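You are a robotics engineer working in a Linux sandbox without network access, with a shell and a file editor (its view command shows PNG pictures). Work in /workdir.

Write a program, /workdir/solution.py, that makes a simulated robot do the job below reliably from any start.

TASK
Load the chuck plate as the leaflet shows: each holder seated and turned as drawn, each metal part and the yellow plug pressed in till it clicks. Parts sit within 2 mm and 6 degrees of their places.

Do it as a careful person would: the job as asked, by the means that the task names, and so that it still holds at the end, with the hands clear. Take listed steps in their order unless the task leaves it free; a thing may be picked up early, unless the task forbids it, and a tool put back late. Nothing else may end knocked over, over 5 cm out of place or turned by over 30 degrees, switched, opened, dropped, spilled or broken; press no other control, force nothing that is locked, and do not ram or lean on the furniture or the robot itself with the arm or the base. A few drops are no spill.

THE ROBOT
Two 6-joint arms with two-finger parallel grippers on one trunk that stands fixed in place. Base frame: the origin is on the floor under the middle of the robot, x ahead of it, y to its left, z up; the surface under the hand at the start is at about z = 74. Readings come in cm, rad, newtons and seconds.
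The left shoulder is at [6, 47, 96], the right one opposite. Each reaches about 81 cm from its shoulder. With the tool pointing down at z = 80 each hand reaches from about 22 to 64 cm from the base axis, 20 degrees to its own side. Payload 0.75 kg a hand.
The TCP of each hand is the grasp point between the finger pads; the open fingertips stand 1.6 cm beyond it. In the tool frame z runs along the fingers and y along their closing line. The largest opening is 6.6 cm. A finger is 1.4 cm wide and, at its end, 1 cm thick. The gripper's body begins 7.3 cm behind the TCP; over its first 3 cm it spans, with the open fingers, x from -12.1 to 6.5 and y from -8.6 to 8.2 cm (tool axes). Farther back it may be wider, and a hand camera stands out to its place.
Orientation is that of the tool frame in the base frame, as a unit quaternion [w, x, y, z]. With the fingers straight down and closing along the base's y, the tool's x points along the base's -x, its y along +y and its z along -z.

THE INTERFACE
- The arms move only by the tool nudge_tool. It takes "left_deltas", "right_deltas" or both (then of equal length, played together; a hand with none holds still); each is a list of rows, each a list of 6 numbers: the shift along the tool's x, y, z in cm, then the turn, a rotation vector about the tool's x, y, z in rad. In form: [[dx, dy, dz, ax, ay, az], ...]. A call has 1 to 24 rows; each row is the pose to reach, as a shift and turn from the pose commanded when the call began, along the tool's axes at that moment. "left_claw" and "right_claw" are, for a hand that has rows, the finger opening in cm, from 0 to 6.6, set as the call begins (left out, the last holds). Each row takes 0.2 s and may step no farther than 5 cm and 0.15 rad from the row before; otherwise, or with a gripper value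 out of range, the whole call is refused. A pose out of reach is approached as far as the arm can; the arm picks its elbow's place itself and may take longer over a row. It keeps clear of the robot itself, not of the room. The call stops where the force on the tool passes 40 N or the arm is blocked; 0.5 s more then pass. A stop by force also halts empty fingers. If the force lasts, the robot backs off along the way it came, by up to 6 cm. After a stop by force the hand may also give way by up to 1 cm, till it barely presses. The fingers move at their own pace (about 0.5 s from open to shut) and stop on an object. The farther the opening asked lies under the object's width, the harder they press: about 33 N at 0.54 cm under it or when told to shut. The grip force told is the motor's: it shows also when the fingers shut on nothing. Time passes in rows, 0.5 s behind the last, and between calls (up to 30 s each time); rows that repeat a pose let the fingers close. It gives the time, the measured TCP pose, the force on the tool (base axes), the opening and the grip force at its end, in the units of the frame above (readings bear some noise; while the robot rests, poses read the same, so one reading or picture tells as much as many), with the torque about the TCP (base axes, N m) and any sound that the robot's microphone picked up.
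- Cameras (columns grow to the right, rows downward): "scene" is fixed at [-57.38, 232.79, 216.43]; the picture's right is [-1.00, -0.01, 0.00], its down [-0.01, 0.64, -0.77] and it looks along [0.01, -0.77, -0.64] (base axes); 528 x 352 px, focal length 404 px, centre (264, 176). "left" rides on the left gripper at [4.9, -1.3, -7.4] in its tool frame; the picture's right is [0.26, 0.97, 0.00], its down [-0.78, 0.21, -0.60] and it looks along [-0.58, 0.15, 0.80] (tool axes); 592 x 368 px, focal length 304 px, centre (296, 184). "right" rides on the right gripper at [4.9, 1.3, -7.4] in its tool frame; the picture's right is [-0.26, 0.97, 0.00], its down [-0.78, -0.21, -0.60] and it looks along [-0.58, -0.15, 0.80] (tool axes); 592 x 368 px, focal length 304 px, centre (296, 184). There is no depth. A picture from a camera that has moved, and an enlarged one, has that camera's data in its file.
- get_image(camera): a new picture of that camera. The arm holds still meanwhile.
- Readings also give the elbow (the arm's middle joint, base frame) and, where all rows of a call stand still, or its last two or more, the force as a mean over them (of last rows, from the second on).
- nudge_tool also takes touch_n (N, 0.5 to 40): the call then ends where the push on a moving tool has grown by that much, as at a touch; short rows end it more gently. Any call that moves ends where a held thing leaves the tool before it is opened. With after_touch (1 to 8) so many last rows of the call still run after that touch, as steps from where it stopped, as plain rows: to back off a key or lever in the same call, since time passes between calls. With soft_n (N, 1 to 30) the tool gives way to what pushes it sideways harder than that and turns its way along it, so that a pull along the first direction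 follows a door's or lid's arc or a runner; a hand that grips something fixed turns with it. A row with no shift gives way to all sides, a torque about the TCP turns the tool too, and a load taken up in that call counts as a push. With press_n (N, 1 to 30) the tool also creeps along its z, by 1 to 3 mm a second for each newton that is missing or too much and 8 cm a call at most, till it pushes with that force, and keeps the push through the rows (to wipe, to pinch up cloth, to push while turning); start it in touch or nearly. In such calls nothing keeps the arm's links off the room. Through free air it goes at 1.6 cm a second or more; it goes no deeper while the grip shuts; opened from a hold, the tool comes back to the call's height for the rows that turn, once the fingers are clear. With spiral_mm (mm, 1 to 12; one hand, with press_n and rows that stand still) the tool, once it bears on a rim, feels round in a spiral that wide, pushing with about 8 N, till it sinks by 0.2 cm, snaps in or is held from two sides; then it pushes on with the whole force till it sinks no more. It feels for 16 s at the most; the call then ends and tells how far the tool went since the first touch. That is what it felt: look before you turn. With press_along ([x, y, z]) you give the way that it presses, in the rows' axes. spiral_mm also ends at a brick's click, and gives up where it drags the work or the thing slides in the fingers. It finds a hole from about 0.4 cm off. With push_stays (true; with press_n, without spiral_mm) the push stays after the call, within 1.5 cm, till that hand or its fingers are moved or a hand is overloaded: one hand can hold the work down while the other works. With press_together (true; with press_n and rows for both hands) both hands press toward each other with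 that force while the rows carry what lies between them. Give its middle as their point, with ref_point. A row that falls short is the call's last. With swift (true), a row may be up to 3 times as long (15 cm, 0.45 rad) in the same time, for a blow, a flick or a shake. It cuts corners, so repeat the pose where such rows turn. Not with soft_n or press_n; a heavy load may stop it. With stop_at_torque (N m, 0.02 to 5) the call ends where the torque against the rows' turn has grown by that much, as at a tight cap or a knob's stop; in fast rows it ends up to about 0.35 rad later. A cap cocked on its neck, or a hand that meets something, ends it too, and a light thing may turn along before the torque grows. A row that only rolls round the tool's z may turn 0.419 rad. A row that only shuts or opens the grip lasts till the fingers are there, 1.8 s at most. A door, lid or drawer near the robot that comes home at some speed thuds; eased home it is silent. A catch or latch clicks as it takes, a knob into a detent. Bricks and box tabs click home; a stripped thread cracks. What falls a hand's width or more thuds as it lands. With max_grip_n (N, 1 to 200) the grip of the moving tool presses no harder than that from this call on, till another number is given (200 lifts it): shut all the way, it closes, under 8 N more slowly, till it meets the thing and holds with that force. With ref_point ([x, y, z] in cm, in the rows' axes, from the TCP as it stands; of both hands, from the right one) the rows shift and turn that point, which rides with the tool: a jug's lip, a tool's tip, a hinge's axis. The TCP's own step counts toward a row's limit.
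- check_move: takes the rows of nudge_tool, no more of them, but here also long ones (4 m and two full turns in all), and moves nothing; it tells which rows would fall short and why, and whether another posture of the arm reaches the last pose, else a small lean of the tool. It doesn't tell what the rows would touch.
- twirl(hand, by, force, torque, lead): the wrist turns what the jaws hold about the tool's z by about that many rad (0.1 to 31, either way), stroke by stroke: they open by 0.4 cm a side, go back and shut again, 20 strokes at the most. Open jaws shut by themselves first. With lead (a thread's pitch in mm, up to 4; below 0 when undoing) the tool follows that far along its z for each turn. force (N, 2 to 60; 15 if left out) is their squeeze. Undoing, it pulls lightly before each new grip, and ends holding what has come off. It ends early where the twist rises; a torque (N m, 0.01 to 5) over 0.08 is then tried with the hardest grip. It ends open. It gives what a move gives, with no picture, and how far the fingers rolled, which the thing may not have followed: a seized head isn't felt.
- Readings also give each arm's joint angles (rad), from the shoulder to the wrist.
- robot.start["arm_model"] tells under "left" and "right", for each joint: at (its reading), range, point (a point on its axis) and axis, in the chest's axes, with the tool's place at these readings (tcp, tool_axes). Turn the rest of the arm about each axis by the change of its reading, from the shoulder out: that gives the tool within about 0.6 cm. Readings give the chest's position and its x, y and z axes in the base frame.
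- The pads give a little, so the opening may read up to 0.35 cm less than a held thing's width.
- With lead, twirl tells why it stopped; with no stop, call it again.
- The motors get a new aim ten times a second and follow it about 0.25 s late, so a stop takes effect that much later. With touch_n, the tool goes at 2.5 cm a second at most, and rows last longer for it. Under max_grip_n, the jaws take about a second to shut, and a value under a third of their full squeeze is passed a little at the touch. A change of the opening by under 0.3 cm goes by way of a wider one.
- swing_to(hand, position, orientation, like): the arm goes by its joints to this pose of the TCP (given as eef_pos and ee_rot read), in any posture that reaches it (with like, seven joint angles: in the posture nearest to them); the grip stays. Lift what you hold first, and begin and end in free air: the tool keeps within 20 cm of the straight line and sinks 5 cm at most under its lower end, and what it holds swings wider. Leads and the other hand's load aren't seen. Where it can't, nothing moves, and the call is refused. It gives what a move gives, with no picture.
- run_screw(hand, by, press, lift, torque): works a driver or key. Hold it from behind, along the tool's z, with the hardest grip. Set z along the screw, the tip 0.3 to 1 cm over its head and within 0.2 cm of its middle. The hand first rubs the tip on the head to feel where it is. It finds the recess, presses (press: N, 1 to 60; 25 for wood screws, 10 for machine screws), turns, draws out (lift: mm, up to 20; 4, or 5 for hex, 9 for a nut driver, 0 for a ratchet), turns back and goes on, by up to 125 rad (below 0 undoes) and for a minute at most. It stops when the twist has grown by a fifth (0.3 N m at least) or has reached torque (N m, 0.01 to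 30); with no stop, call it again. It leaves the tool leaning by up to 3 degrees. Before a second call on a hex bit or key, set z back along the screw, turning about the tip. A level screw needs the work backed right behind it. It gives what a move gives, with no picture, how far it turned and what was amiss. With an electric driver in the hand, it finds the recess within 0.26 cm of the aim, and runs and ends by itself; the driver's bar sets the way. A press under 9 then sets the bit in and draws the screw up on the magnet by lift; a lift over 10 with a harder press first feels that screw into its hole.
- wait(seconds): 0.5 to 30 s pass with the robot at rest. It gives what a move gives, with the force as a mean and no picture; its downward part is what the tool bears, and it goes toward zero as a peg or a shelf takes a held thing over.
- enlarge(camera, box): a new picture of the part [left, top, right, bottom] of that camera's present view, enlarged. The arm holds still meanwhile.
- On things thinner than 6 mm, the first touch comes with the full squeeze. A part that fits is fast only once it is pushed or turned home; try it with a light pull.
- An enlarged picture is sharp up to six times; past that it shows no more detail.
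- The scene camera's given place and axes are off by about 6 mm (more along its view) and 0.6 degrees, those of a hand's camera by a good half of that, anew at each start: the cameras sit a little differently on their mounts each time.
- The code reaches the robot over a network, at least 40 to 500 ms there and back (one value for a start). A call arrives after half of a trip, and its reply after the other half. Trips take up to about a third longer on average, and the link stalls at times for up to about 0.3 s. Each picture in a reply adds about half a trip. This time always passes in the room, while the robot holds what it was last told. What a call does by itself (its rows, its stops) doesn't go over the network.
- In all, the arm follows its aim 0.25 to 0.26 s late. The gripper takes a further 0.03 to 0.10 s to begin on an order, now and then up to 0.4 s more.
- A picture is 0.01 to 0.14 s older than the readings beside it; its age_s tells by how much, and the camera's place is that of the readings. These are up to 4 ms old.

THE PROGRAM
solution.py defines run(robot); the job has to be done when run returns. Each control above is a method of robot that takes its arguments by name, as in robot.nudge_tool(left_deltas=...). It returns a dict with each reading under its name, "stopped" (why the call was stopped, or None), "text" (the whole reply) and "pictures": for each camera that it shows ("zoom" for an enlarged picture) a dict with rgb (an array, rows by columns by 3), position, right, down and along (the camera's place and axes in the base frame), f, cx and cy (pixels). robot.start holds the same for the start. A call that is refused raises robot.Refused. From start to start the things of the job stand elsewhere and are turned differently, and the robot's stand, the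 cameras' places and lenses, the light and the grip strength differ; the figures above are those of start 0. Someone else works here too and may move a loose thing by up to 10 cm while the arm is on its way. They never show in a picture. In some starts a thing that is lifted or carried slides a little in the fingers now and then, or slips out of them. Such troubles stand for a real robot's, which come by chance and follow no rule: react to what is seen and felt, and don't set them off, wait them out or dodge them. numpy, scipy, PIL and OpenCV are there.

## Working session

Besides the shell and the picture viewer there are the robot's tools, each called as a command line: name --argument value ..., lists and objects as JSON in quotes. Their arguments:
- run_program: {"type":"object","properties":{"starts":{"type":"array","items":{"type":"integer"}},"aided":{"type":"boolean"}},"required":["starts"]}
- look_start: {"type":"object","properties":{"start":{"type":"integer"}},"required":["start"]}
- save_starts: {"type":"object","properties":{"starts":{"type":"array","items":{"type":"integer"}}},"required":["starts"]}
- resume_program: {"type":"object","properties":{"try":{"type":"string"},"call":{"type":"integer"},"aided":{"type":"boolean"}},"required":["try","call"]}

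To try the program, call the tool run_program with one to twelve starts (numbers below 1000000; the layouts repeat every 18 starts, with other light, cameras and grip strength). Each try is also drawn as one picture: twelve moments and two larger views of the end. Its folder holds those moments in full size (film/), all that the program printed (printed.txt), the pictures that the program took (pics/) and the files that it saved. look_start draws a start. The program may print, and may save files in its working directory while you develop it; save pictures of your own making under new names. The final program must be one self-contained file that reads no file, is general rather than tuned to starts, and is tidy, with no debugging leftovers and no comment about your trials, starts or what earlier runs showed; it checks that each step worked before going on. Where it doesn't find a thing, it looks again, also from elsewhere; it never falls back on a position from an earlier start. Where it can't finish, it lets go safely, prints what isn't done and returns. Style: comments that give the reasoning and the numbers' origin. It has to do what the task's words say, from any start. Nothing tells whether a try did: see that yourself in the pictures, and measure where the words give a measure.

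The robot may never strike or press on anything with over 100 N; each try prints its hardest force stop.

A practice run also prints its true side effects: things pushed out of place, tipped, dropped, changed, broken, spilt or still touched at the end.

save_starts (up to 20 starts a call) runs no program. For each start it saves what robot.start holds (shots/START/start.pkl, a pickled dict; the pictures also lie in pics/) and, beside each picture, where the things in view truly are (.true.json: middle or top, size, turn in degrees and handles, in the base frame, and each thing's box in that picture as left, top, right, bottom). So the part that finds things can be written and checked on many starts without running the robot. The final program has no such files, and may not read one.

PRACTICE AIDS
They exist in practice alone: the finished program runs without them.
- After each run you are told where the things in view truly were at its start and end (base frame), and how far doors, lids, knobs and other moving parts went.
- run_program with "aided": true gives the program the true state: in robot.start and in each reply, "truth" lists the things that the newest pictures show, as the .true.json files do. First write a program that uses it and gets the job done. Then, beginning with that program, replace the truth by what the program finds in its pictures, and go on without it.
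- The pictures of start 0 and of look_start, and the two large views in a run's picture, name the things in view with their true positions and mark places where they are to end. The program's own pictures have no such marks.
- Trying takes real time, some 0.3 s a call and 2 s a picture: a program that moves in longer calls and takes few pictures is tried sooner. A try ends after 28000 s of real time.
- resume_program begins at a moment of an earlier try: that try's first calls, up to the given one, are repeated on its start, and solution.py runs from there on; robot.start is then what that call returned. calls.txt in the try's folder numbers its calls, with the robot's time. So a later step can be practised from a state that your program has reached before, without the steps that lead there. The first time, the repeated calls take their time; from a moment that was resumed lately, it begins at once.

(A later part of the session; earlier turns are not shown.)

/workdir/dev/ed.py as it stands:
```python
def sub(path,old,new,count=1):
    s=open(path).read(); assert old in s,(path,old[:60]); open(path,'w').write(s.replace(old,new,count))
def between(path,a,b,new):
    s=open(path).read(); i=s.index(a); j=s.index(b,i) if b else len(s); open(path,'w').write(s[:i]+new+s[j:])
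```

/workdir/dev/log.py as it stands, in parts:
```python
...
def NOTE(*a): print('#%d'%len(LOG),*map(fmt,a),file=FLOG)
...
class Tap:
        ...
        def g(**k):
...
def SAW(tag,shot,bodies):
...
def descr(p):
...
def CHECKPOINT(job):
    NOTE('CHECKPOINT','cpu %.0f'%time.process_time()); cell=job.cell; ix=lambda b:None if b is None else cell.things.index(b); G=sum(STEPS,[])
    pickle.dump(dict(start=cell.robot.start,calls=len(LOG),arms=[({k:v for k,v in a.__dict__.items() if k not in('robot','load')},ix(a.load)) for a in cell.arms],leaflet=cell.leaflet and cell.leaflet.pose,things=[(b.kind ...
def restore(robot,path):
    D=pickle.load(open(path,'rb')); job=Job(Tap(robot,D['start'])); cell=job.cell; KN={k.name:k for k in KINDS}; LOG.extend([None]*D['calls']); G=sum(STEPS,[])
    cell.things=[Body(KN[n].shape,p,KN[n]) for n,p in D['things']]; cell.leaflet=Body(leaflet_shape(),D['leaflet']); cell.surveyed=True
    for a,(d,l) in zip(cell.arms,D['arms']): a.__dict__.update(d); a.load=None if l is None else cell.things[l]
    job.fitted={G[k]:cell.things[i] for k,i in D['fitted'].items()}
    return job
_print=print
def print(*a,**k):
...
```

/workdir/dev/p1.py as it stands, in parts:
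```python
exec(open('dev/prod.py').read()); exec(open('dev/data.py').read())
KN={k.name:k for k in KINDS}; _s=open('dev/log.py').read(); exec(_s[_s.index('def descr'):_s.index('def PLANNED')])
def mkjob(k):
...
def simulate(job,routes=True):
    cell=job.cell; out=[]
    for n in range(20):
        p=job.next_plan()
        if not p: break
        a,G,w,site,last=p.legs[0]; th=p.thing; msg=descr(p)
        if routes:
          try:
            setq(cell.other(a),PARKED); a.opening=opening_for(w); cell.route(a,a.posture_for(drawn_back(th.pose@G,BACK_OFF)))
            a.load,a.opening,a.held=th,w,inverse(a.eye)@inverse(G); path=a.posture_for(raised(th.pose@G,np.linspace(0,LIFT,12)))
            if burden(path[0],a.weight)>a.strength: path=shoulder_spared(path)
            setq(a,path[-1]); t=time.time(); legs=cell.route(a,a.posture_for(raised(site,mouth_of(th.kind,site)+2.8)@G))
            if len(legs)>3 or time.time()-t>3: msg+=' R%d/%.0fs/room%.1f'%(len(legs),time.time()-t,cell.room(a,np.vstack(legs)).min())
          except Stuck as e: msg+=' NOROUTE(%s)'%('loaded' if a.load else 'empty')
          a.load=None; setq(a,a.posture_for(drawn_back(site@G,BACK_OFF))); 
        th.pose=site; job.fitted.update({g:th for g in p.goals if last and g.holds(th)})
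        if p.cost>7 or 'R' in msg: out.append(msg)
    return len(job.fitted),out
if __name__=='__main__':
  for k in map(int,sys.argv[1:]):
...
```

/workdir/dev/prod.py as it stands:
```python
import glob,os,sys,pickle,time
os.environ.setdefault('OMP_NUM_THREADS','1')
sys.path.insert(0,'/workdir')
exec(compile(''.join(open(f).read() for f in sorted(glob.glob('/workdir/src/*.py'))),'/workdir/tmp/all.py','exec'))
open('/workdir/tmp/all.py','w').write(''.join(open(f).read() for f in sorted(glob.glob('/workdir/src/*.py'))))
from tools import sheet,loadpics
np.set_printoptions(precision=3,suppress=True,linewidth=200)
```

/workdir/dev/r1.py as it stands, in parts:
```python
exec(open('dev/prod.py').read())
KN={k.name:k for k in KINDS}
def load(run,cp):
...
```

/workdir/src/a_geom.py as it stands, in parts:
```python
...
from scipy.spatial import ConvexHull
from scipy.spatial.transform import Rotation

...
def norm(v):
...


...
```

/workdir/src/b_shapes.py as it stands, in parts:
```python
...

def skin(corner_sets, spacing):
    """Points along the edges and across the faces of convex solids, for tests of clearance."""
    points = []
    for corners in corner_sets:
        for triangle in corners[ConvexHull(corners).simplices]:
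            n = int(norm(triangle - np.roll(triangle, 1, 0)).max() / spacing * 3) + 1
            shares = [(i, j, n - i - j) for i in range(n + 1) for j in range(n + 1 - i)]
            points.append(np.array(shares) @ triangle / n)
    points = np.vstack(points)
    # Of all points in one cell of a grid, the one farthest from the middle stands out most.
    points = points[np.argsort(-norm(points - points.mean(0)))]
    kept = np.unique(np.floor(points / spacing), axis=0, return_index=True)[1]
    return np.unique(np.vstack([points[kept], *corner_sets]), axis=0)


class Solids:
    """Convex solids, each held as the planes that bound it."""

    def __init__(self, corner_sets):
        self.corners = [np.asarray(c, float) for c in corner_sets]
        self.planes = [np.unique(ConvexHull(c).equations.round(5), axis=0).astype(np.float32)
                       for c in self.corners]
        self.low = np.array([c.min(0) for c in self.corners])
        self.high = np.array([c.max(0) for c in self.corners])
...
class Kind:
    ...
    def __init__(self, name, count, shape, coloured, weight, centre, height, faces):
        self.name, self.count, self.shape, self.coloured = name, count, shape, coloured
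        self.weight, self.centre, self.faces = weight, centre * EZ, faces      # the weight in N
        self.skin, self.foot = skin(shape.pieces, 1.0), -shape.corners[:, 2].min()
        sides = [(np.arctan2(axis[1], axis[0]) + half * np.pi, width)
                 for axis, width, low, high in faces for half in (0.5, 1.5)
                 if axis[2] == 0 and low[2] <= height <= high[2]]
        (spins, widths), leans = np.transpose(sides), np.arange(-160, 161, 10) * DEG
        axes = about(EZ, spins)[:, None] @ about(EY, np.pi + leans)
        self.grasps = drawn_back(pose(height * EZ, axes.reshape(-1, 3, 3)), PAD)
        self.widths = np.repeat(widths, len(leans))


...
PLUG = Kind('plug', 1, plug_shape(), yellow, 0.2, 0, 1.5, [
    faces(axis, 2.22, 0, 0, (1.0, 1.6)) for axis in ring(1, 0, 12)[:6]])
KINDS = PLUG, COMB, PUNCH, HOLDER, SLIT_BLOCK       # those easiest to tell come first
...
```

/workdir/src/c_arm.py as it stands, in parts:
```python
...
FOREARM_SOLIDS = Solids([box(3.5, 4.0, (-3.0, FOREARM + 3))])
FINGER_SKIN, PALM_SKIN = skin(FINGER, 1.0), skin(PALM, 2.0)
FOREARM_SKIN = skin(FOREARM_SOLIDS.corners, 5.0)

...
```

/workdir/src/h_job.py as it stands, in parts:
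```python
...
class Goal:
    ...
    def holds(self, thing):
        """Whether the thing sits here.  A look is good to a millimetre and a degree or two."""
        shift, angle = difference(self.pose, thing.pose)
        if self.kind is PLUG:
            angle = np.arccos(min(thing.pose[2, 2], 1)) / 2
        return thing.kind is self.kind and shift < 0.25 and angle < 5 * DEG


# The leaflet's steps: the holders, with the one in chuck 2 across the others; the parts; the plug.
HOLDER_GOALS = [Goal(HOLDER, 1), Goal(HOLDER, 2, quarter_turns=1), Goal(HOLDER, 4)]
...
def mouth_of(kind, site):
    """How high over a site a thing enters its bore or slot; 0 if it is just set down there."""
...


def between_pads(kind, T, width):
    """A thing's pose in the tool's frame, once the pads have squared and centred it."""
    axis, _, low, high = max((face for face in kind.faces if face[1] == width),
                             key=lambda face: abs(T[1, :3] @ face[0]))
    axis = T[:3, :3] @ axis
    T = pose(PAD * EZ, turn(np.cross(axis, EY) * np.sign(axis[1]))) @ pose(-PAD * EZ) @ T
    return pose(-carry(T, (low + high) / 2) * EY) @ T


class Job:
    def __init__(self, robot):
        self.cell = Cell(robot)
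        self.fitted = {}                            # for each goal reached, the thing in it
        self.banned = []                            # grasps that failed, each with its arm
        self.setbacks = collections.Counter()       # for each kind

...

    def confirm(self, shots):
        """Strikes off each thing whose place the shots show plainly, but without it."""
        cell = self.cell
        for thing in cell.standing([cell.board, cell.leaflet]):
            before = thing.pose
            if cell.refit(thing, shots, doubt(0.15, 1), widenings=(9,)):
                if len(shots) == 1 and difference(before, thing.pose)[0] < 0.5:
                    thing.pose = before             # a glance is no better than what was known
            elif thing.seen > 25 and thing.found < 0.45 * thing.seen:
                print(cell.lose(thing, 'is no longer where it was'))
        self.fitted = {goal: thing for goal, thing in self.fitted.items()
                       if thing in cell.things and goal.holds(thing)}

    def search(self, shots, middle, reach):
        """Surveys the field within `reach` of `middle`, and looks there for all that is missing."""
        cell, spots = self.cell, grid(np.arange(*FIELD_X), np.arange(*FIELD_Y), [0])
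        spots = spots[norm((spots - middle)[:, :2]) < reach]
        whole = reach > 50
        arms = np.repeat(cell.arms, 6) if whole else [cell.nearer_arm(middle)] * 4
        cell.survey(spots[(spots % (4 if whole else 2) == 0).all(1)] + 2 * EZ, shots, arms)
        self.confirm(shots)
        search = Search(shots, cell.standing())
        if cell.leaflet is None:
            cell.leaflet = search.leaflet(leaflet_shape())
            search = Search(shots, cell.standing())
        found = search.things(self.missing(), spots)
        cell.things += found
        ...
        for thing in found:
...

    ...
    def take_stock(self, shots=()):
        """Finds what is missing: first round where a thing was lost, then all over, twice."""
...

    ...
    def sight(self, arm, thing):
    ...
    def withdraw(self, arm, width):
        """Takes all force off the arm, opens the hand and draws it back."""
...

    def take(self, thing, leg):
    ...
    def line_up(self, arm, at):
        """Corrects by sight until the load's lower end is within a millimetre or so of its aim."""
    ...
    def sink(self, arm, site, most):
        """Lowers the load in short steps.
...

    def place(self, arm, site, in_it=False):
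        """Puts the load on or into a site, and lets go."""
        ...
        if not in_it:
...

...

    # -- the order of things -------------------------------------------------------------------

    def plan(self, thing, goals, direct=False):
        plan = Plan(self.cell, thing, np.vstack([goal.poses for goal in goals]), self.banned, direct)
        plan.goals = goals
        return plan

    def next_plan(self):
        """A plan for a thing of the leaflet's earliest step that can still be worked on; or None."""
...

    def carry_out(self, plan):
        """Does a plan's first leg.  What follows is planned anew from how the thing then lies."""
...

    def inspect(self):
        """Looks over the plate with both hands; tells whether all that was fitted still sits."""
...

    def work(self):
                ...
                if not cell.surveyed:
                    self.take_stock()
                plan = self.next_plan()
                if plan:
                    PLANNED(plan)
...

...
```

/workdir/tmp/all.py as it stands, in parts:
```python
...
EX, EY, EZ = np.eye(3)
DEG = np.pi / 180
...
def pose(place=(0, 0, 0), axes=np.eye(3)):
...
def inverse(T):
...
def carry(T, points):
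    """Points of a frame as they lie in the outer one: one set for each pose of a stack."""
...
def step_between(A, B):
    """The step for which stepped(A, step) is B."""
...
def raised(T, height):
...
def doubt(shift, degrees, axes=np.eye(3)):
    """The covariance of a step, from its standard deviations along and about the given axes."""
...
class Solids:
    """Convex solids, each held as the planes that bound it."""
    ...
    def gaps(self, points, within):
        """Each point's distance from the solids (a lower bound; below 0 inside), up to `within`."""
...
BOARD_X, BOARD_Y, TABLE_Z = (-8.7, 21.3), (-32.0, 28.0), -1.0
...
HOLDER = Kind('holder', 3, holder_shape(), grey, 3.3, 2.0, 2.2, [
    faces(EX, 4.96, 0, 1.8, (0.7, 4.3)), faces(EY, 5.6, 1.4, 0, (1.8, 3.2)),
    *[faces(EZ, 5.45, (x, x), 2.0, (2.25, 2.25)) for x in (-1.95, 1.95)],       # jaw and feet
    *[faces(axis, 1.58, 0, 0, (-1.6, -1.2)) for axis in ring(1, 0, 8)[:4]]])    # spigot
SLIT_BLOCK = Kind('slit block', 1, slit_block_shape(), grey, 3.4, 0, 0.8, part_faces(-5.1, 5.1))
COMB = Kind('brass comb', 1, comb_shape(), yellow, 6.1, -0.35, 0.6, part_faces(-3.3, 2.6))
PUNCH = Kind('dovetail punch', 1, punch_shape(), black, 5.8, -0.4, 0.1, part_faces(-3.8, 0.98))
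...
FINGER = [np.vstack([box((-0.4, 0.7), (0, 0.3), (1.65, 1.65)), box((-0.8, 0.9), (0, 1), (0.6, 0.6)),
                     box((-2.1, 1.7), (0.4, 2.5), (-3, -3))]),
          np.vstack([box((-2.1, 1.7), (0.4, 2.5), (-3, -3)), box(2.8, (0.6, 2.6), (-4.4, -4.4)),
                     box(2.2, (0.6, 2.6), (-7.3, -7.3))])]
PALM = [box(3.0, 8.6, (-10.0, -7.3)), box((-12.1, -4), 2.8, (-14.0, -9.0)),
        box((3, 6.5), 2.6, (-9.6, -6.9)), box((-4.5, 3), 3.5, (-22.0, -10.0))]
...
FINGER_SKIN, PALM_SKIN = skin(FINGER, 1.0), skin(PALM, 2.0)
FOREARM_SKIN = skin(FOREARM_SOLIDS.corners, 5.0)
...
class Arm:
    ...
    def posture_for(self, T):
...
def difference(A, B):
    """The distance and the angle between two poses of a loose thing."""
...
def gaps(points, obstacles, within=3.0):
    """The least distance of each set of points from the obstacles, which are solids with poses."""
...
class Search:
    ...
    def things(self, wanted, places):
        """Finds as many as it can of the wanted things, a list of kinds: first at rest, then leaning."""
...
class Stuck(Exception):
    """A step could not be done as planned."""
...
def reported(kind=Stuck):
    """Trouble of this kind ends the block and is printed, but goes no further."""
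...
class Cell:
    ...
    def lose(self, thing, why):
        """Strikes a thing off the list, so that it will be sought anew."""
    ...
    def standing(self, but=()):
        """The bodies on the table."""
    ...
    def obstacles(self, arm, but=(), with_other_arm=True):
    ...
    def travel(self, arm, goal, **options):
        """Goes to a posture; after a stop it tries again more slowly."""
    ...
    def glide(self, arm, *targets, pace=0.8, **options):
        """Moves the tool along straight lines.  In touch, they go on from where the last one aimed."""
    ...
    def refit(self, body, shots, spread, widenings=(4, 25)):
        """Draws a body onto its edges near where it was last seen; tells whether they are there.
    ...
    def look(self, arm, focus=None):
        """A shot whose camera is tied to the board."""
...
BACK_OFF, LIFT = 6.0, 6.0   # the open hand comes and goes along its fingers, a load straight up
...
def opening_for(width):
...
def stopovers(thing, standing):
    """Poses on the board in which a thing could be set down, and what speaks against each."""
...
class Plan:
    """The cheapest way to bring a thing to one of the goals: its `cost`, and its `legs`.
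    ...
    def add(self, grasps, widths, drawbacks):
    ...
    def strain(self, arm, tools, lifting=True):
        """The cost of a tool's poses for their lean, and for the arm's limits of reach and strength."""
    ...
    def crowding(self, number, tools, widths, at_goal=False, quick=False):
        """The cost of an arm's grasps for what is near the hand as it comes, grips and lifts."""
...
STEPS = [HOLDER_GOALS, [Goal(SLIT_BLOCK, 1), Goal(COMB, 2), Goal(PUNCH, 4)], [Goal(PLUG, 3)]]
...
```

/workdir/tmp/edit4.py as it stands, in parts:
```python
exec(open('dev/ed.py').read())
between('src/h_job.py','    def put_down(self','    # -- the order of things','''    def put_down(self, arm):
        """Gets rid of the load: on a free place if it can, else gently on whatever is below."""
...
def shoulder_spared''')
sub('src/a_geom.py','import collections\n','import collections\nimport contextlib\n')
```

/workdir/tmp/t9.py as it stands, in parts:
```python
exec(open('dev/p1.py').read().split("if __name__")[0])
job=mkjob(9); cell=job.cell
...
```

View /workdir/tmp/s.png

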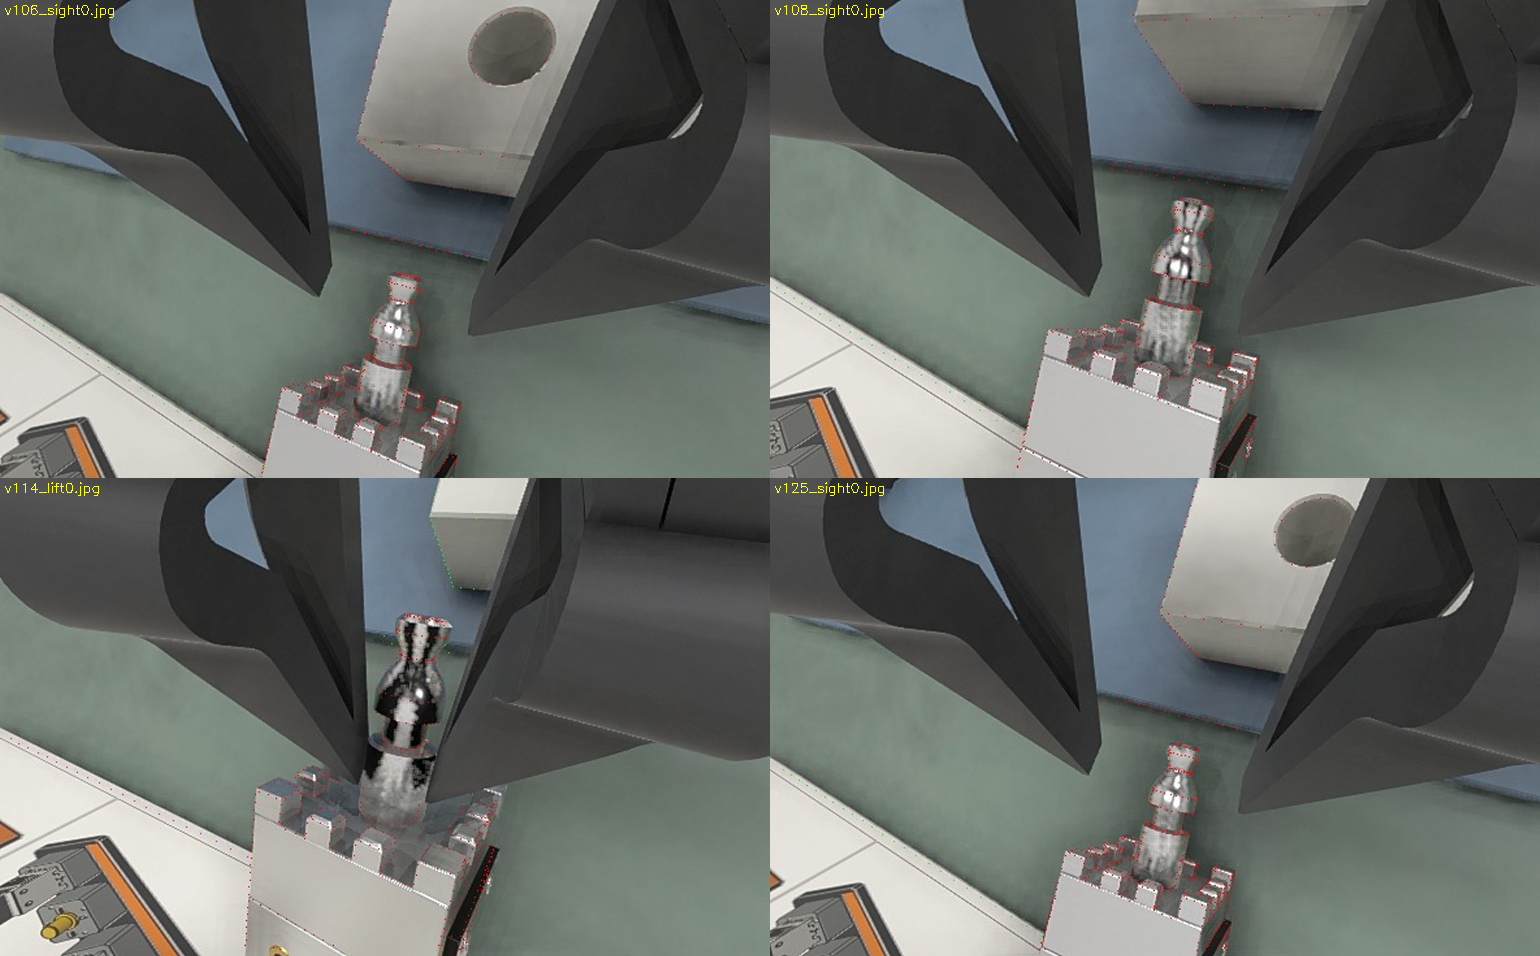

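```bash
cd /workdir && cp -r src tmp/src_bak3 && python - <<'E'
exec(open('dev/ed.py').read())
between('src/b_shapes.py','def skin(','class Solids:','''def skin(corner_sets, spacing):
    """Points on convex solids, for tests of clearance: their corners, and so many more that no
    spot of their faces is farther than `spacing` from one.
    """
    spots = []
    for corners in corner_sets:
        for triangle in corners[ConvexHull(corners).simplices]:
            n = int(norm(triangle - np.roll(triangle, 1, 0)).max() / spacing * 2) + 1
            shares = [(i, j, n - i - j) for i in range(n + 1) for j in range(n + 1 - i)]
            spots.append(np.array(shares) @ triangle / n)
    spots, points = np.vstack(spots), [*np.unique(np.vstack(corner_sets), axis=0)]
    away = cdist(spots, points).min(1)
    while away.max() > spacing:
        points.append(spots[away.argmax()])
        away = np.minimum(away, norm(spots - points[-1]))
    return np.array(points)


''')
sub('src/a_geom.py','from scipy.spatial.transform','from scipy.spatial.distance import cdist\nfrom scipy.spatial.transform')
E
cat > tmp/t.py <<'E'
import time;t=time.time()
exec(open('dev/prod.py').read())
print(time.time()-t,len(FINGER_SKIN),len(PALM_SKIN),len(FOREARM_SKIN),[len(k.skin) for k in KINDS])
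for s in (1.0,1.2,1.5): print(s,len(skin(PALM,s)),len(skin(FINGER,s)))
E
python tmp/t.py; sed 's#/workdir/src/#/workdir/tmp/src_bak3/#g' dev/prod.py > tmp/prod3.py; sed 's#dev/prod.py#tmp/prod3.py#' tmp/t.py > tmp/t3.py; python tmp/t3.py
```

```text
1.5076122283935547 68 139 28 [168, 84, 70, 396, 92]
1.0 536 68
1.2 360 48
1.5 238 33
1.329240083694458 135 255 32 [183, 188, 144, 508, 208]
1.0 1004 135
1.2 692 112
1.5 469 51
```

```bash
cd /workdir && python - <<'E'
exec(open('dev/ed.py').read())
sub('src/c_arm.py','''FINGER_SKIN, PALM_SKIN = skin(FINGER, 1.0), skin(PALM, 2.0)
FOREARM_SKIN = skin(FOREARM_SOLIDS.corners, 5.0)''','''FINGER_SKIN, FOREARM_SKIN = skin(FINGER, 0.7), skin(FOREARM_SOLIDS.corners, 4.0)
# The palm's front comes close over the tops of tall parts, so its points lie closer together.
PALM_SKIN = np.vstack([[point for point in skin(PALM, 0.85) if point[2] > -9.7],
                       [point for point in skin(PALM, 1.8) if point[2] <= -9.7]])''')
sub('src/b_shapes.py','skin(shape.pieces, 1.0)','skin(shape.pieces, 0.8)')

# fitted things
sub('src/h_job.py','''        """Whether the thing sits here.  A look is good to a millimetre and a degree or two."""
        shift, angle = difference(self.pose, thing.pose)
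        if self.kind is PLUG:
            angle = np.arccos(min(thing.pose[2, 2], 1)) / 2
        return thing.kind is self.kind and shift < 0.25 and angle < 5 * DEG
''','''        """Whether the thing looks to be here.  A single look can be 5 mm off along its line of
        sight; that the thing is truly home has to be felt and heard as it goes in.
        """
        step = step_between(self.nearest(thing), thing.pose)
        return thing.kind is self.kind and norm(step[:3]) < 0.7 and norm(step[3:]) < 18 * DEG

    def nearest(self, thing):
        return self.poses[norm(step_between(self.poses, thing.pose)[:, 3:]).argmin()]
''')
E
python tmp/t.py | head -1
```

```text
1.8738856315612793 126 361 40 [170, 132, 113, 434, 147]
```

```bash
cd /workdir && python - <<'E'
exec(open('dev/ed.py').read())
J='src/h_job.py'
between(J,'        """Whether the thing looks to be here.','# The leaflet\'s steps','''        """Whether the thing looks to be here.  A single look can be 5 mm off along its line of
        sight; that the thing is truly home has to be felt and heard as it goes in.
        """
        shift, angle = difference(self.pose, thing.pose)
        if self.kind is PLUG:
            angle = np.arccos(min(thing.pose[2, 2], 1))
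        return thing.kind is self.kind and shift < 0.7 and angle < 8 * DEG


''')
sub(J,'''def between_pads(''','''def entered(thing, sites):
    """Whether a thing with a catch is in at a site already, and has only to be pushed home."""
    steps = step_between(sites, thing.pose)
    return (thing.kind is not HOLDER) & (norm(steps[..., :3]) < 1.3) & (norm(steps[..., 3:]) < 16 * DEG)


def between_pads(''')
sub(J,'''        self.fitted = {}                            # for each goal reached, the thing in it
''','''        self.reached = set()                        # the goals at which a thing has gone home
        self.fitted = {}                            # for those that still hold one, that thing
''')
between(J,'    def confirm(self, shots):','    def search(','''    def note_fitted(self):
        """A thing that is home sits more exactly than any look can tell."""
        self.fitted = {goal: thing for goal in self.reached for thing in self.cell.things
                       if goal.holds(thing)}
        for goal, thing in self.fitted.items():
            thing.pose = goal.pose

    def confirm(self, shots):
        """Strikes off each thing whose place the shots show plainly, but without it."""
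        cell = self.cell
        for thing in cell.standing([cell.board, cell.leaflet]):
            before, loose = thing.pose, thing not in self.fitted.values()
            if cell.refit(thing, shots, doubt(0.15, 1), widenings=(9,) * loose):
                if len(shots) == 1 and difference(before, thing.pose)[0] < 0.5:
                    thing.pose = before             # a glance is no better than what was known
            elif thing.seen > 25 and thing.found < 0.45 * thing.seen:
                print(cell.lose(thing, 'is no longer where it was'))
        self.note_fitted()

''')
between(J,'    def place(self','    # -- the order of things','''    def place(self, arm, site):
        """Brings the load onto or into a site; tells whether its catch clicked, if it has one."""
        cell, thing, clicks = self.cell, arm.load, self.cell.clicks
        mouth, in_it = mouth_of(thing.kind, site), entered(thing, site)
        clicking = mouth > 0 and thing.kind is not HOLDER
        if not in_it:
            cell.travel(arm, arm.posture_for(raised(site, mouth + 2.8) @ inverse(arm.in_hand)))
            cell.look(arm)
        for attempt in range(4):
            height = (thing.pose - site)[2, 3]
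            with reported(Stopped):
                # Every other try goes on from where the last one ended, with what a look has told.
                if height > mouth + 0.3 or attempt % 2 == 0 and height > 0.3 and not in_it:
                    self.line_up(arm, raised(site, mouth + 0.7))
                self.sink(arm, site, 28 if clicking else 8)             # the catches take about 12 N
            shot, in_it = cell.look(arm), False
            SAW('in', shot, [arm.load] + cell.standing())
            NOTE('placed', cell.clicks > clicks, step_between(site, thing.pose))
            home = not clicking or cell.clicks > clicks
            if (thing.pose - site)[2, 3] < (0.3 if mouth and not clicking else 0.6) and (home or attempt):
                return home
        raise Stuck(f'the {thing.kind.name} would not go into its place')

    def lower(self, arm):
        """Lowers the load gently till it rests on whatever is below."""
        x, y, height = *(arm.tool @ arm.in_hand)[:2, 3], np.inf
        if x < BOARD_X[0] + 2 or not BOARD_Y[0] - 12 < y < BOARD_Y[1]:
            raise Stuck(f'the {arm.load.kind.name} could fall off the table if it were let go here')
        while arm.tool[2, 3] < height - 0.3:
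            height = arm.tool[2, 3]
            self.cell.glide(arm, raised(arm.tool, -0.8), push=-3 * EZ)
        arm.load.pose = arm.tool @ arm.in_hand

    def release(self, arm):
        thing = arm.load
        self.withdraw(arm, arm.gripped)
        self.sight(arm, thing)
        NOTE('RESTS', thing.pose[:3, 3], thing.pose[2, :3])

    def put_down(self, arm):
        """Gets rid of the load: on a free place if it can, else where it is."""
        sites = stopovers(arm.load, self.cell.standing())[0]
        for _ in range(3):
            for leg in Plan(self.cell, arm.load, sites, direct=True).legs:
                sites = sites[norm((sites - leg.site)[:, :3, 3]) > 5]
                with reported():
                    self.place(arm, leg.site)
                    self.release(arm)
            if not arm.load:
                return
        self.lower(arm)
        self.release(arm)

''')
sub(J,'''        plan = Plan(self.cell, thing, np.vstack([goal.poses for goal in goals]), self.banned, direct)
''','''        sites = np.vstack([goal.poses for goal in goals])
        if entered(thing, sites).any():
            sites = sites[entered(thing, sites)]
        plan = Plan(self.cell, thing, sites, self.banned, direct)
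''')
between(J,'    def carry_out(','    def inspect(','''    def deliver(self, arm, plan):
        """Takes the load to the end of the plan's first leg; tells whether it went home there."""
        cell, thing, leg = self.cell, plan.thing, plan.legs[0]
        if not (leg.last and entered(thing, leg.site)):
            cell.glide(arm, raised(arm.tool, LIFT))
            shot = cell.look(arm)
            SAW('lift', shot, [thing] + cell.standing())
            NOTE('in hand', shot.saw_load, arm.opening, step_between(inverse(leg.grasp), arm.in_hand))
        for _ in range(2):
            shift, angle = difference(inverse(leg.grasp), arm.in_hand)
            if shift > 0.5 or angle > 6 * DEG:
                legs = self.plan(thing, plan.goals).legs
                if legs:
                    leg = legs[0]
                elif mouth_of(thing.kind, leg.site) or abs(leg.site[2, 2]) > 0.5:
                    raise Stuck(f'the {thing.kind.name} sits too badly in the hand')
                else:                               # it hangs askew, but will lie flat all the same
                    tool = leg.site @ leg.grasp
                    lowest = carry(tool @ arm.in_hand, thing.shape.corners)[:, 2].min()
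                    cell.travel(arm, arm.posture_for(raised(tool, 2.8 - lowest)))
                    self.lower(arm)
                    return True
            with reported():
                return self.place(arm, leg.site)
            if not arm.load:
                break
        raise Stuck(f'the {thing.kind.name} has not reached its place')

    def carry_out(self, plan):
        """Does a plan's first leg.  What follows is planned anew from how the thing then lies."""
        thing, leg = plan.thing, plan.legs[0]
        arm, attempt = leg.arm, (leg.arm, thing.pose @ leg.grasp)
        self.reached -= set(plan.goals)
        self.take(thing, leg)
        try:
            home = self.deliver(arm, plan)
        except Stuck:
            if arm.load:
                self.banned += [attempt, (arm, leg.site @ leg.grasp)]
            raise
        self.reached |= {goal for goal in plan.goals if home and goal.holds(thing)}
        self.release(arm)
        if not home:
            self.banned.append((arm, leg.site @ leg.grasp))
            raise Stuck(f'the {thing.kind.name} did not click')

''')
sub(J,'''                    self.take_stock()
                plan = self.next_plan()''','''                    self.take_stock()
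                self.note_fitted()
                plan = self.next_plan()''')
sub('dev/log.py',"    job.fitted={G[k]:cell.things[i] for k,i in D['fitted'].items()}\n","    job.reached={G[k] for k in D.get('reached',D['fitted'])}; job.note_fitted()\n")
sub('dev/log.py',"fitted={G.index(k)","reached=[G.index(k) for k in job.reached],fitted={G.index(k)")
sub('dev/p1.py',"job.fitted.update({g:th for g in p.goals if last and g.holds(th)})","job.reached|={g for g in p.goals if g.holds(th)}; job.note_fitted()")
E
(python dev/p1.py 0 1 2 3 4 5 6 7 8 > tmp/o1.txt 2>&1 &  python dev/p1.py 9 10 11 12 13 14 15 16 17 > tmp/o2.txt 2>&1; wait); cat tmp/o1.txt tmp/o2.txt | cut -c1-200
```

```text
0 done 7 t73 
    lder 20.7 [l5.6 10>10 b0.54>0.60 e2.20>2.05@6,22L; l5.6 40>50 b0.54>0.72 e2.34>1.77@16,22U; l5.0 0>0 b0.79>0.77 e1.39>1.45@1,4]
    lder 11.6 [l5.6 40>50 b0.54>0.72 e2.34>1.77@16,22U; l5.0 0>0 b0.79>0.77 e1.39>1.45@1,4]
    lder 31.4 [l5.6 MK[-1.4  0.   2.3] 35>35 b0.99>0.53 e0.92>2.37@3,25L; l5.6 20>70 b0.70>0.73 e1.63>1.78@16,22U; l5.0 30>30 b0.70>0.93 e1.83>1.08@1,-14] R3/5s/room1.3
    lder 14.0 [l5.6 20>70 b0.70>0.73 e1.63>1.78@16,22U; l5.0 30>30 b0.70>0.93 e1.83>1.08@1,-14]
    comb 16.5 [r2.5 20>20 b1.07>0.89 e1.14>1.35@9,-29U; r4.9 40>40 b0.76>1.06 e1.99>1.19@1,4]
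    comb 8.0 [r4.9 40>40 b0.76>1.06 e1.99>1.19@1,4]
    lock 7.7 [l4.9 40>40 b0.96>0.54 e0.99>2.12@1,14]
    plug 8.7 [r2.2 1>0 b0.80>0.76 e0.63>0.91@1,-4]
1 done 7 t26 
    lder 7.4 [l5.0 40>40 b0.94>0.90 e1.19>1.28@1,-14]
    lock 13.5 [r2.5 30>30 b0.89>0.94 e1.29>1.04@9,-2U; l4.9 10>10 b0.93>0.60 e0.93>1.84@1,14]
    unch 10.5 [r4.9 10>10 b1.03>0.84 e1.09>1.51@1,-14]
    comb 8.1 [r4.9 40>40 b0.88>1.06 e1.73>1.21@1,4]
2 done 7 t52 
    lder 10.3 [l5.0 50>50 b0.98>0.62 e0.97>2.10@1,14]
    comb 31.4 [r4.9 30>30 b1.09>0.96 e1.11>1.38@15,-20L; r4.9 30>60 b1.04>0.96 e0.80>1.63@1,4]
    comb 17.2 [r4.9 30>60 b1.04>0.96 e0.80>1.63@1,4] R4/1s/room2.4
    lock 8.2 [r2.5 40>40 b0.44>0.98 e2.47>0.87@1,14]
    plug 12.1 [r2.2 40>40 b0.51>0.64 e2.04>1.61@1,-4]
3 done 7 t11 
    lder 7.1 [r5.0 20>20 b0.94>0.60 e0.99>1.99@1,-14]
4 done 7 t52 
    comb 19.4 [r2.5 10>10 b1.06>0.76 e1.00>1.89@-6,-26U; l2.5 30>30 b1.07>0.65 e1.18>2.09@1,4] R4/2s/room2.3
    lock 12.4 [r2.5 30>30 b0.73>0.92 e1.69>1.15@9,-14U; l2.5 20>20 b0.92>0.58 e1.04>1.81@1,14]
    unch 23.4 [l2.5 MK[0.  0.4 0.3] 39>39 b1.13>0.62 e0.99>2.18@6,25U; l2.5 20>20 b0.65>0.92 e2.06>1.38@1,-14]
    comb 8.9 [l2.5 30>30 b1.07>0.65 e1.18>2.09@1,4]
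    plug 17.7 [r2.2 11>10 b0.74>0.59 e1.14>1.72@-6,-23U; l2.2 10>10 b0.78>0.64 e0.90>1.43@1,-4]
    plug 12.2 [l2.2 10>10 b0.78>0.64 e0.90>1.43@1,-4]
5 done 7 t101 
    lder 7.7 [l5.6 30>30 b0.94>0.81 e1.03>1.50@1,4]
    lder 18.8 [r5.0 MK[0.  1.8 4.1] 25>45 b0.93>0.53 e1.05>2.27@1,-14U; r5.0 0>0 b0.65>0.65 e1.78>1.78@1,-14]
    comb 22.9 [r4.9 MK[-0.4  0.  -0.1] 36>36 b1.10>0.57 e1.03>2.27@-6,-23U; r4.9 20>20 b0.58>0.96 e2.18>1.34@1,4] R5/4s/room1.2
    lock 21.9 [r4.9 10>10 b0.48>0.83 e2.37>1.36@12,-14L; r4.9 30>60 b0.83>0.87 e1.32>1.44@18,-5U; r2.5 30>30 b0.92>0.92 e1.11>1.01@1,14]
    lock 15.0 [r4.9 30>60 b0.83>0.87 e1.32>1.44@18,-5U; r2.5 30>30 b0.92>0.92 e1.11>1.01@1,14]
    plug 7.7 [r2.2 1>0 b0.79>0.64 e0.70>1.46@1,-4]
6 done 7 t31 
    lder 61.1 [l1.6 MK[ 0.   0.  -1.6] 34>34 b1.02>0.70 e0.73>1.57@-3,25L; l5.6 30>60 b0.46>0.74 e2.46>1.82@16,22U; l5.0 20>20 b0.79>0.93 e1.50>0.95@1,-14] R4/3s/room0.8
    lder 13.7 [l5.6 30>60 b0.46>0.74 e2.46>1.82@16,22U; l5.0 20>20 b0.79>0.93 e1.50>0.95@1,-14]
    comb 16.1 [r2.5 0>0 b0.71>0.82 e1.93>1.68@-6,-23U; l4.9 40>40 b1.12>0.78 e1.10>1.86@1,4]
    lock 17.3 [r4.9 20>20 b0.83>0.96 e1.39>0.86@9,-11U; l2.5 30>30 b0.96>0.59 e1.02>1.92@1,14]
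    comb 10.9 [l4.9 40>40 b1.12>0.78 e1.10>1.86@1,4] R5/2s/room2.5
    lock 8.2 [l2.5 30>30 b0.96>0.59 e1.02>1.92@1,14]
    plug 11.5 [r2.2 40>40 b0.69>0.78 e1.46>0.92@1,-4]
7 done 7 t42 
    lder 7.5 [l5.6 30>30 b0.94>0.80 e1.08>1.53@1,4]
    lder 34.1 [l5.5 MK[2.  2.  2.2] 34>34 b0.99>0.66 e0.91>1.89@3,25L; l5.0 30>60 b0.82>0.75 e1.16>1.84@16,22U; l5.0 20>20 b0.80>0.96 e1.46>0.81@1,-4U; r5.0 0>0 b0.78>0.66 e1.42>1.75@1,-14]
    lder 19.4 [l5.0 30>60 b0.82>0.75 e1.16>1.84@16,22U; l5.0 20>20 b0.80>0.96 e1.46>0.81@1,-4U; r5.0 0>0 b0.78>0.66 e1.42>1.75@1,-14]
    lder 11.1 [l5.0 20>20 b0.80>0.96 e1.46>0.81@1,-4U; r5.0 0>0 b0.78>0.66 e1.42>1.75@1,-14]
    unch 14.0 [r4.9 10>10 b1.07>0.78 e0.82>1.58@1,-14] R4/1s/room1.3
8 done 7 t30 
    lder 16.8 [r5.6 50>50 b1.01>0.78 e0.74>1.71@1,4] R3/3s/room2.2
    comb 7.4 [r4.9 10>10 b1.01>1.00 e1.18>1.08@1,4]
    plug 12.1 [r2.2 10>10 b0.80>0.64 e0.75>1.48@1,-4]
9 done 7 t37 
    lder 9.0 [l5.0 40>40 b0.98>0.96 e1.00>1.03@1,-14]
    lock 27.2 [r2.5 MK[ 0.  -1.3 -2.1] 45>45 b0.99>0.61 e1.06>2.19@12,-29L; r2.5 30>60 b0.86>0.94 e0.99>1.24@1,14] R3/4s/room1.3
    comb 23.2 [r4.9 19>70 b0.76>0.95 e1.85>1.69@1,4]
    lock 17.2 [r2.5 30>60 b0.86>0.94 e0.99>1.24@1,14]
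    plug 8.1 [r2.2 0>0 b0.47>0.70 e2.08>1.21@1,-4]
10 done 7 t115 
    lder 20.8 [r5.6 MK[-1.   0.   3.2] 35>9 b0.98>0.64 e0.77>1.84@1,-14U; r5.0 0>0 b0.66>0.66 e1.75>1.75@1,-14]
    comb 47.7 [r4.9 MK[-0.7  0.  -0.6] 39>38 b1.12>1.00 e1.06>1.26@12,-5L; r4.9 10>10 b1.04>1.03 e1.09>1.04@12,-8L; r4.9 30>60 b1.03>0.87 e0.99>1.79@1,4]
    comb 26.3 [r4.9 10>10 b1.04>1.03 e1.09>1.04@12,-8L; r4.9 30>60 b1.03>0.87 e0.99>1.79@1,4]
    comb 12.0 [r4.9 30>60 b1.03>0.87 e0.99>1.79@1,4]
    plug 11.0 [r2.2 40>40 b0.51>0.55 e1.97>1.93@1,-4]
11 done 7 t72 
    lder 7.2 [r5.0 30>30 b0.97>0.59 e0.95>2.07@1,-14]
    lder 23.1 [r5.0 MK[0.  1.5 1.3] 10>10 b0.88>0.82 e1.13>1.34@18,-23L; r5.0 50>40 b0.80>0.83 e1.49>1.41@1,4]
    lder 13.7 [r5.0 50>40 b0.80>0.83 e1.49>1.41@1,4]
    comb 19.6 [r4.9 20>20 b1.05>0.96 e1.21>1.27@18,-26L; r4.9 40>50 b0.94>0.89 e1.35>1.74@1,4]
    comb 8.4 [r4.9 40>50 b0.94>0.89 e1.35>1.74@1,4]
12 done 6 t21 
    lder 14.7 [l5.6 30>30 b0.94>0.97 e1.08>0.96@16,4U; r5.0 30>30 b0.94>0.74 e1.08>1.42@1,-14]
13 done 7 t14 
    lder 8.2 [r5.6 30>30 b0.97>0.51 e0.87>2.26@1,-14] R3/3s/room2.2
    lder 9.6 [l5.6 16>30 b0.88>0.88 e1.22>1.26@1,4]
14 done 7 t61 
    lder 35.2 [l1.6 MK[ 0.   0.  -1.6] 33>33 b1.00>0.58 e0.80>2.22@3,25L; l5.0 30>60 b0.83>0.75 e1.12>1.82@16,22U; l5.0 10>10 b0.84>0.89 e1.27>1.06@1,4] R4/23s/room2.2
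    lder 12.7 [l5.0 30>60 b0.83>0.75 e1.12>1.82@16,22U; l5.0 10>10 b0.84>0.89 e1.27>1.06@1,4]
    comb 35.2 [r4.9 MK[-0.7  0.  -1.3] 31>31 b1.11>1.04 e1.08>0.96@15,-8L; r4.9 30>60 b1.04>0.87 e1.01>1.84@1,4]
    comb 13.8 [r4.9 30>60 b1.04>0.87 e1.01>1.84@1,4]
15 done 7 t7 
    lder 9.4 [r5.0 40>40 b0.99>0.90 e0.93>1.13@1,4]
    lock 7.4 [r2.5 40>40 b0.44>0.97 e2.39>0.93@1,14]
    plug 7.0 [r2.2 2>0 b0.60>0.69 e1.66>1.24@1,-4]
16 done 5 t61 
    lder 30.4 [r5.5 MK[-1.9 -1.9  2.2] 47>46 b1.00>0.83 e0.97>1.08@12,-17L; r5.6 30>60 b0.64>0.71 e2.07>1.95@1,4] R3/4s/room1.5
    lder 13.7 [r5.6 30>60 b0.64>0.71 e2.07>1.95@1,4]
    comb 39.0 [r4.9 MK[-0.7  0.  -2. ] 26>25 b1.11>0.92 e0.97>1.41@15,-20L; r4.9 10>10 b0.92>0.92 e1.40>1.46@15,-17L; r4.9 20>70 b0.95>0.81 e1.28>1.99@1,4] R4/0s/room2.8
    comb 15.5 [r4.9 10>10 b0.92>0.92 e1.40>1.46@15,-17L; r4.9 20>70 b0.95>0.81 e1.28>1.99@1,4]
    comb 9.0 [r4.9 20>70 b0.95>0.81 e1.28>1.99@1,4]
17 done 7 t54 
    lder 20.4 [r5.5 MK[-2.   2.   2.2] 9>9 b0.93>0.64 e0.91>1.92@12,-26L; r5.0 40>50 b0.64>0.58 e2.02>2.17@1,-14]
    comb 7.5 [r4.9 10>10 b0.93>0.99 e1.46>1.12@1,4]
    plug 9.1 [r2.2 1>0 b0.80>0.64 e0.56>1.44@1,-4]
```

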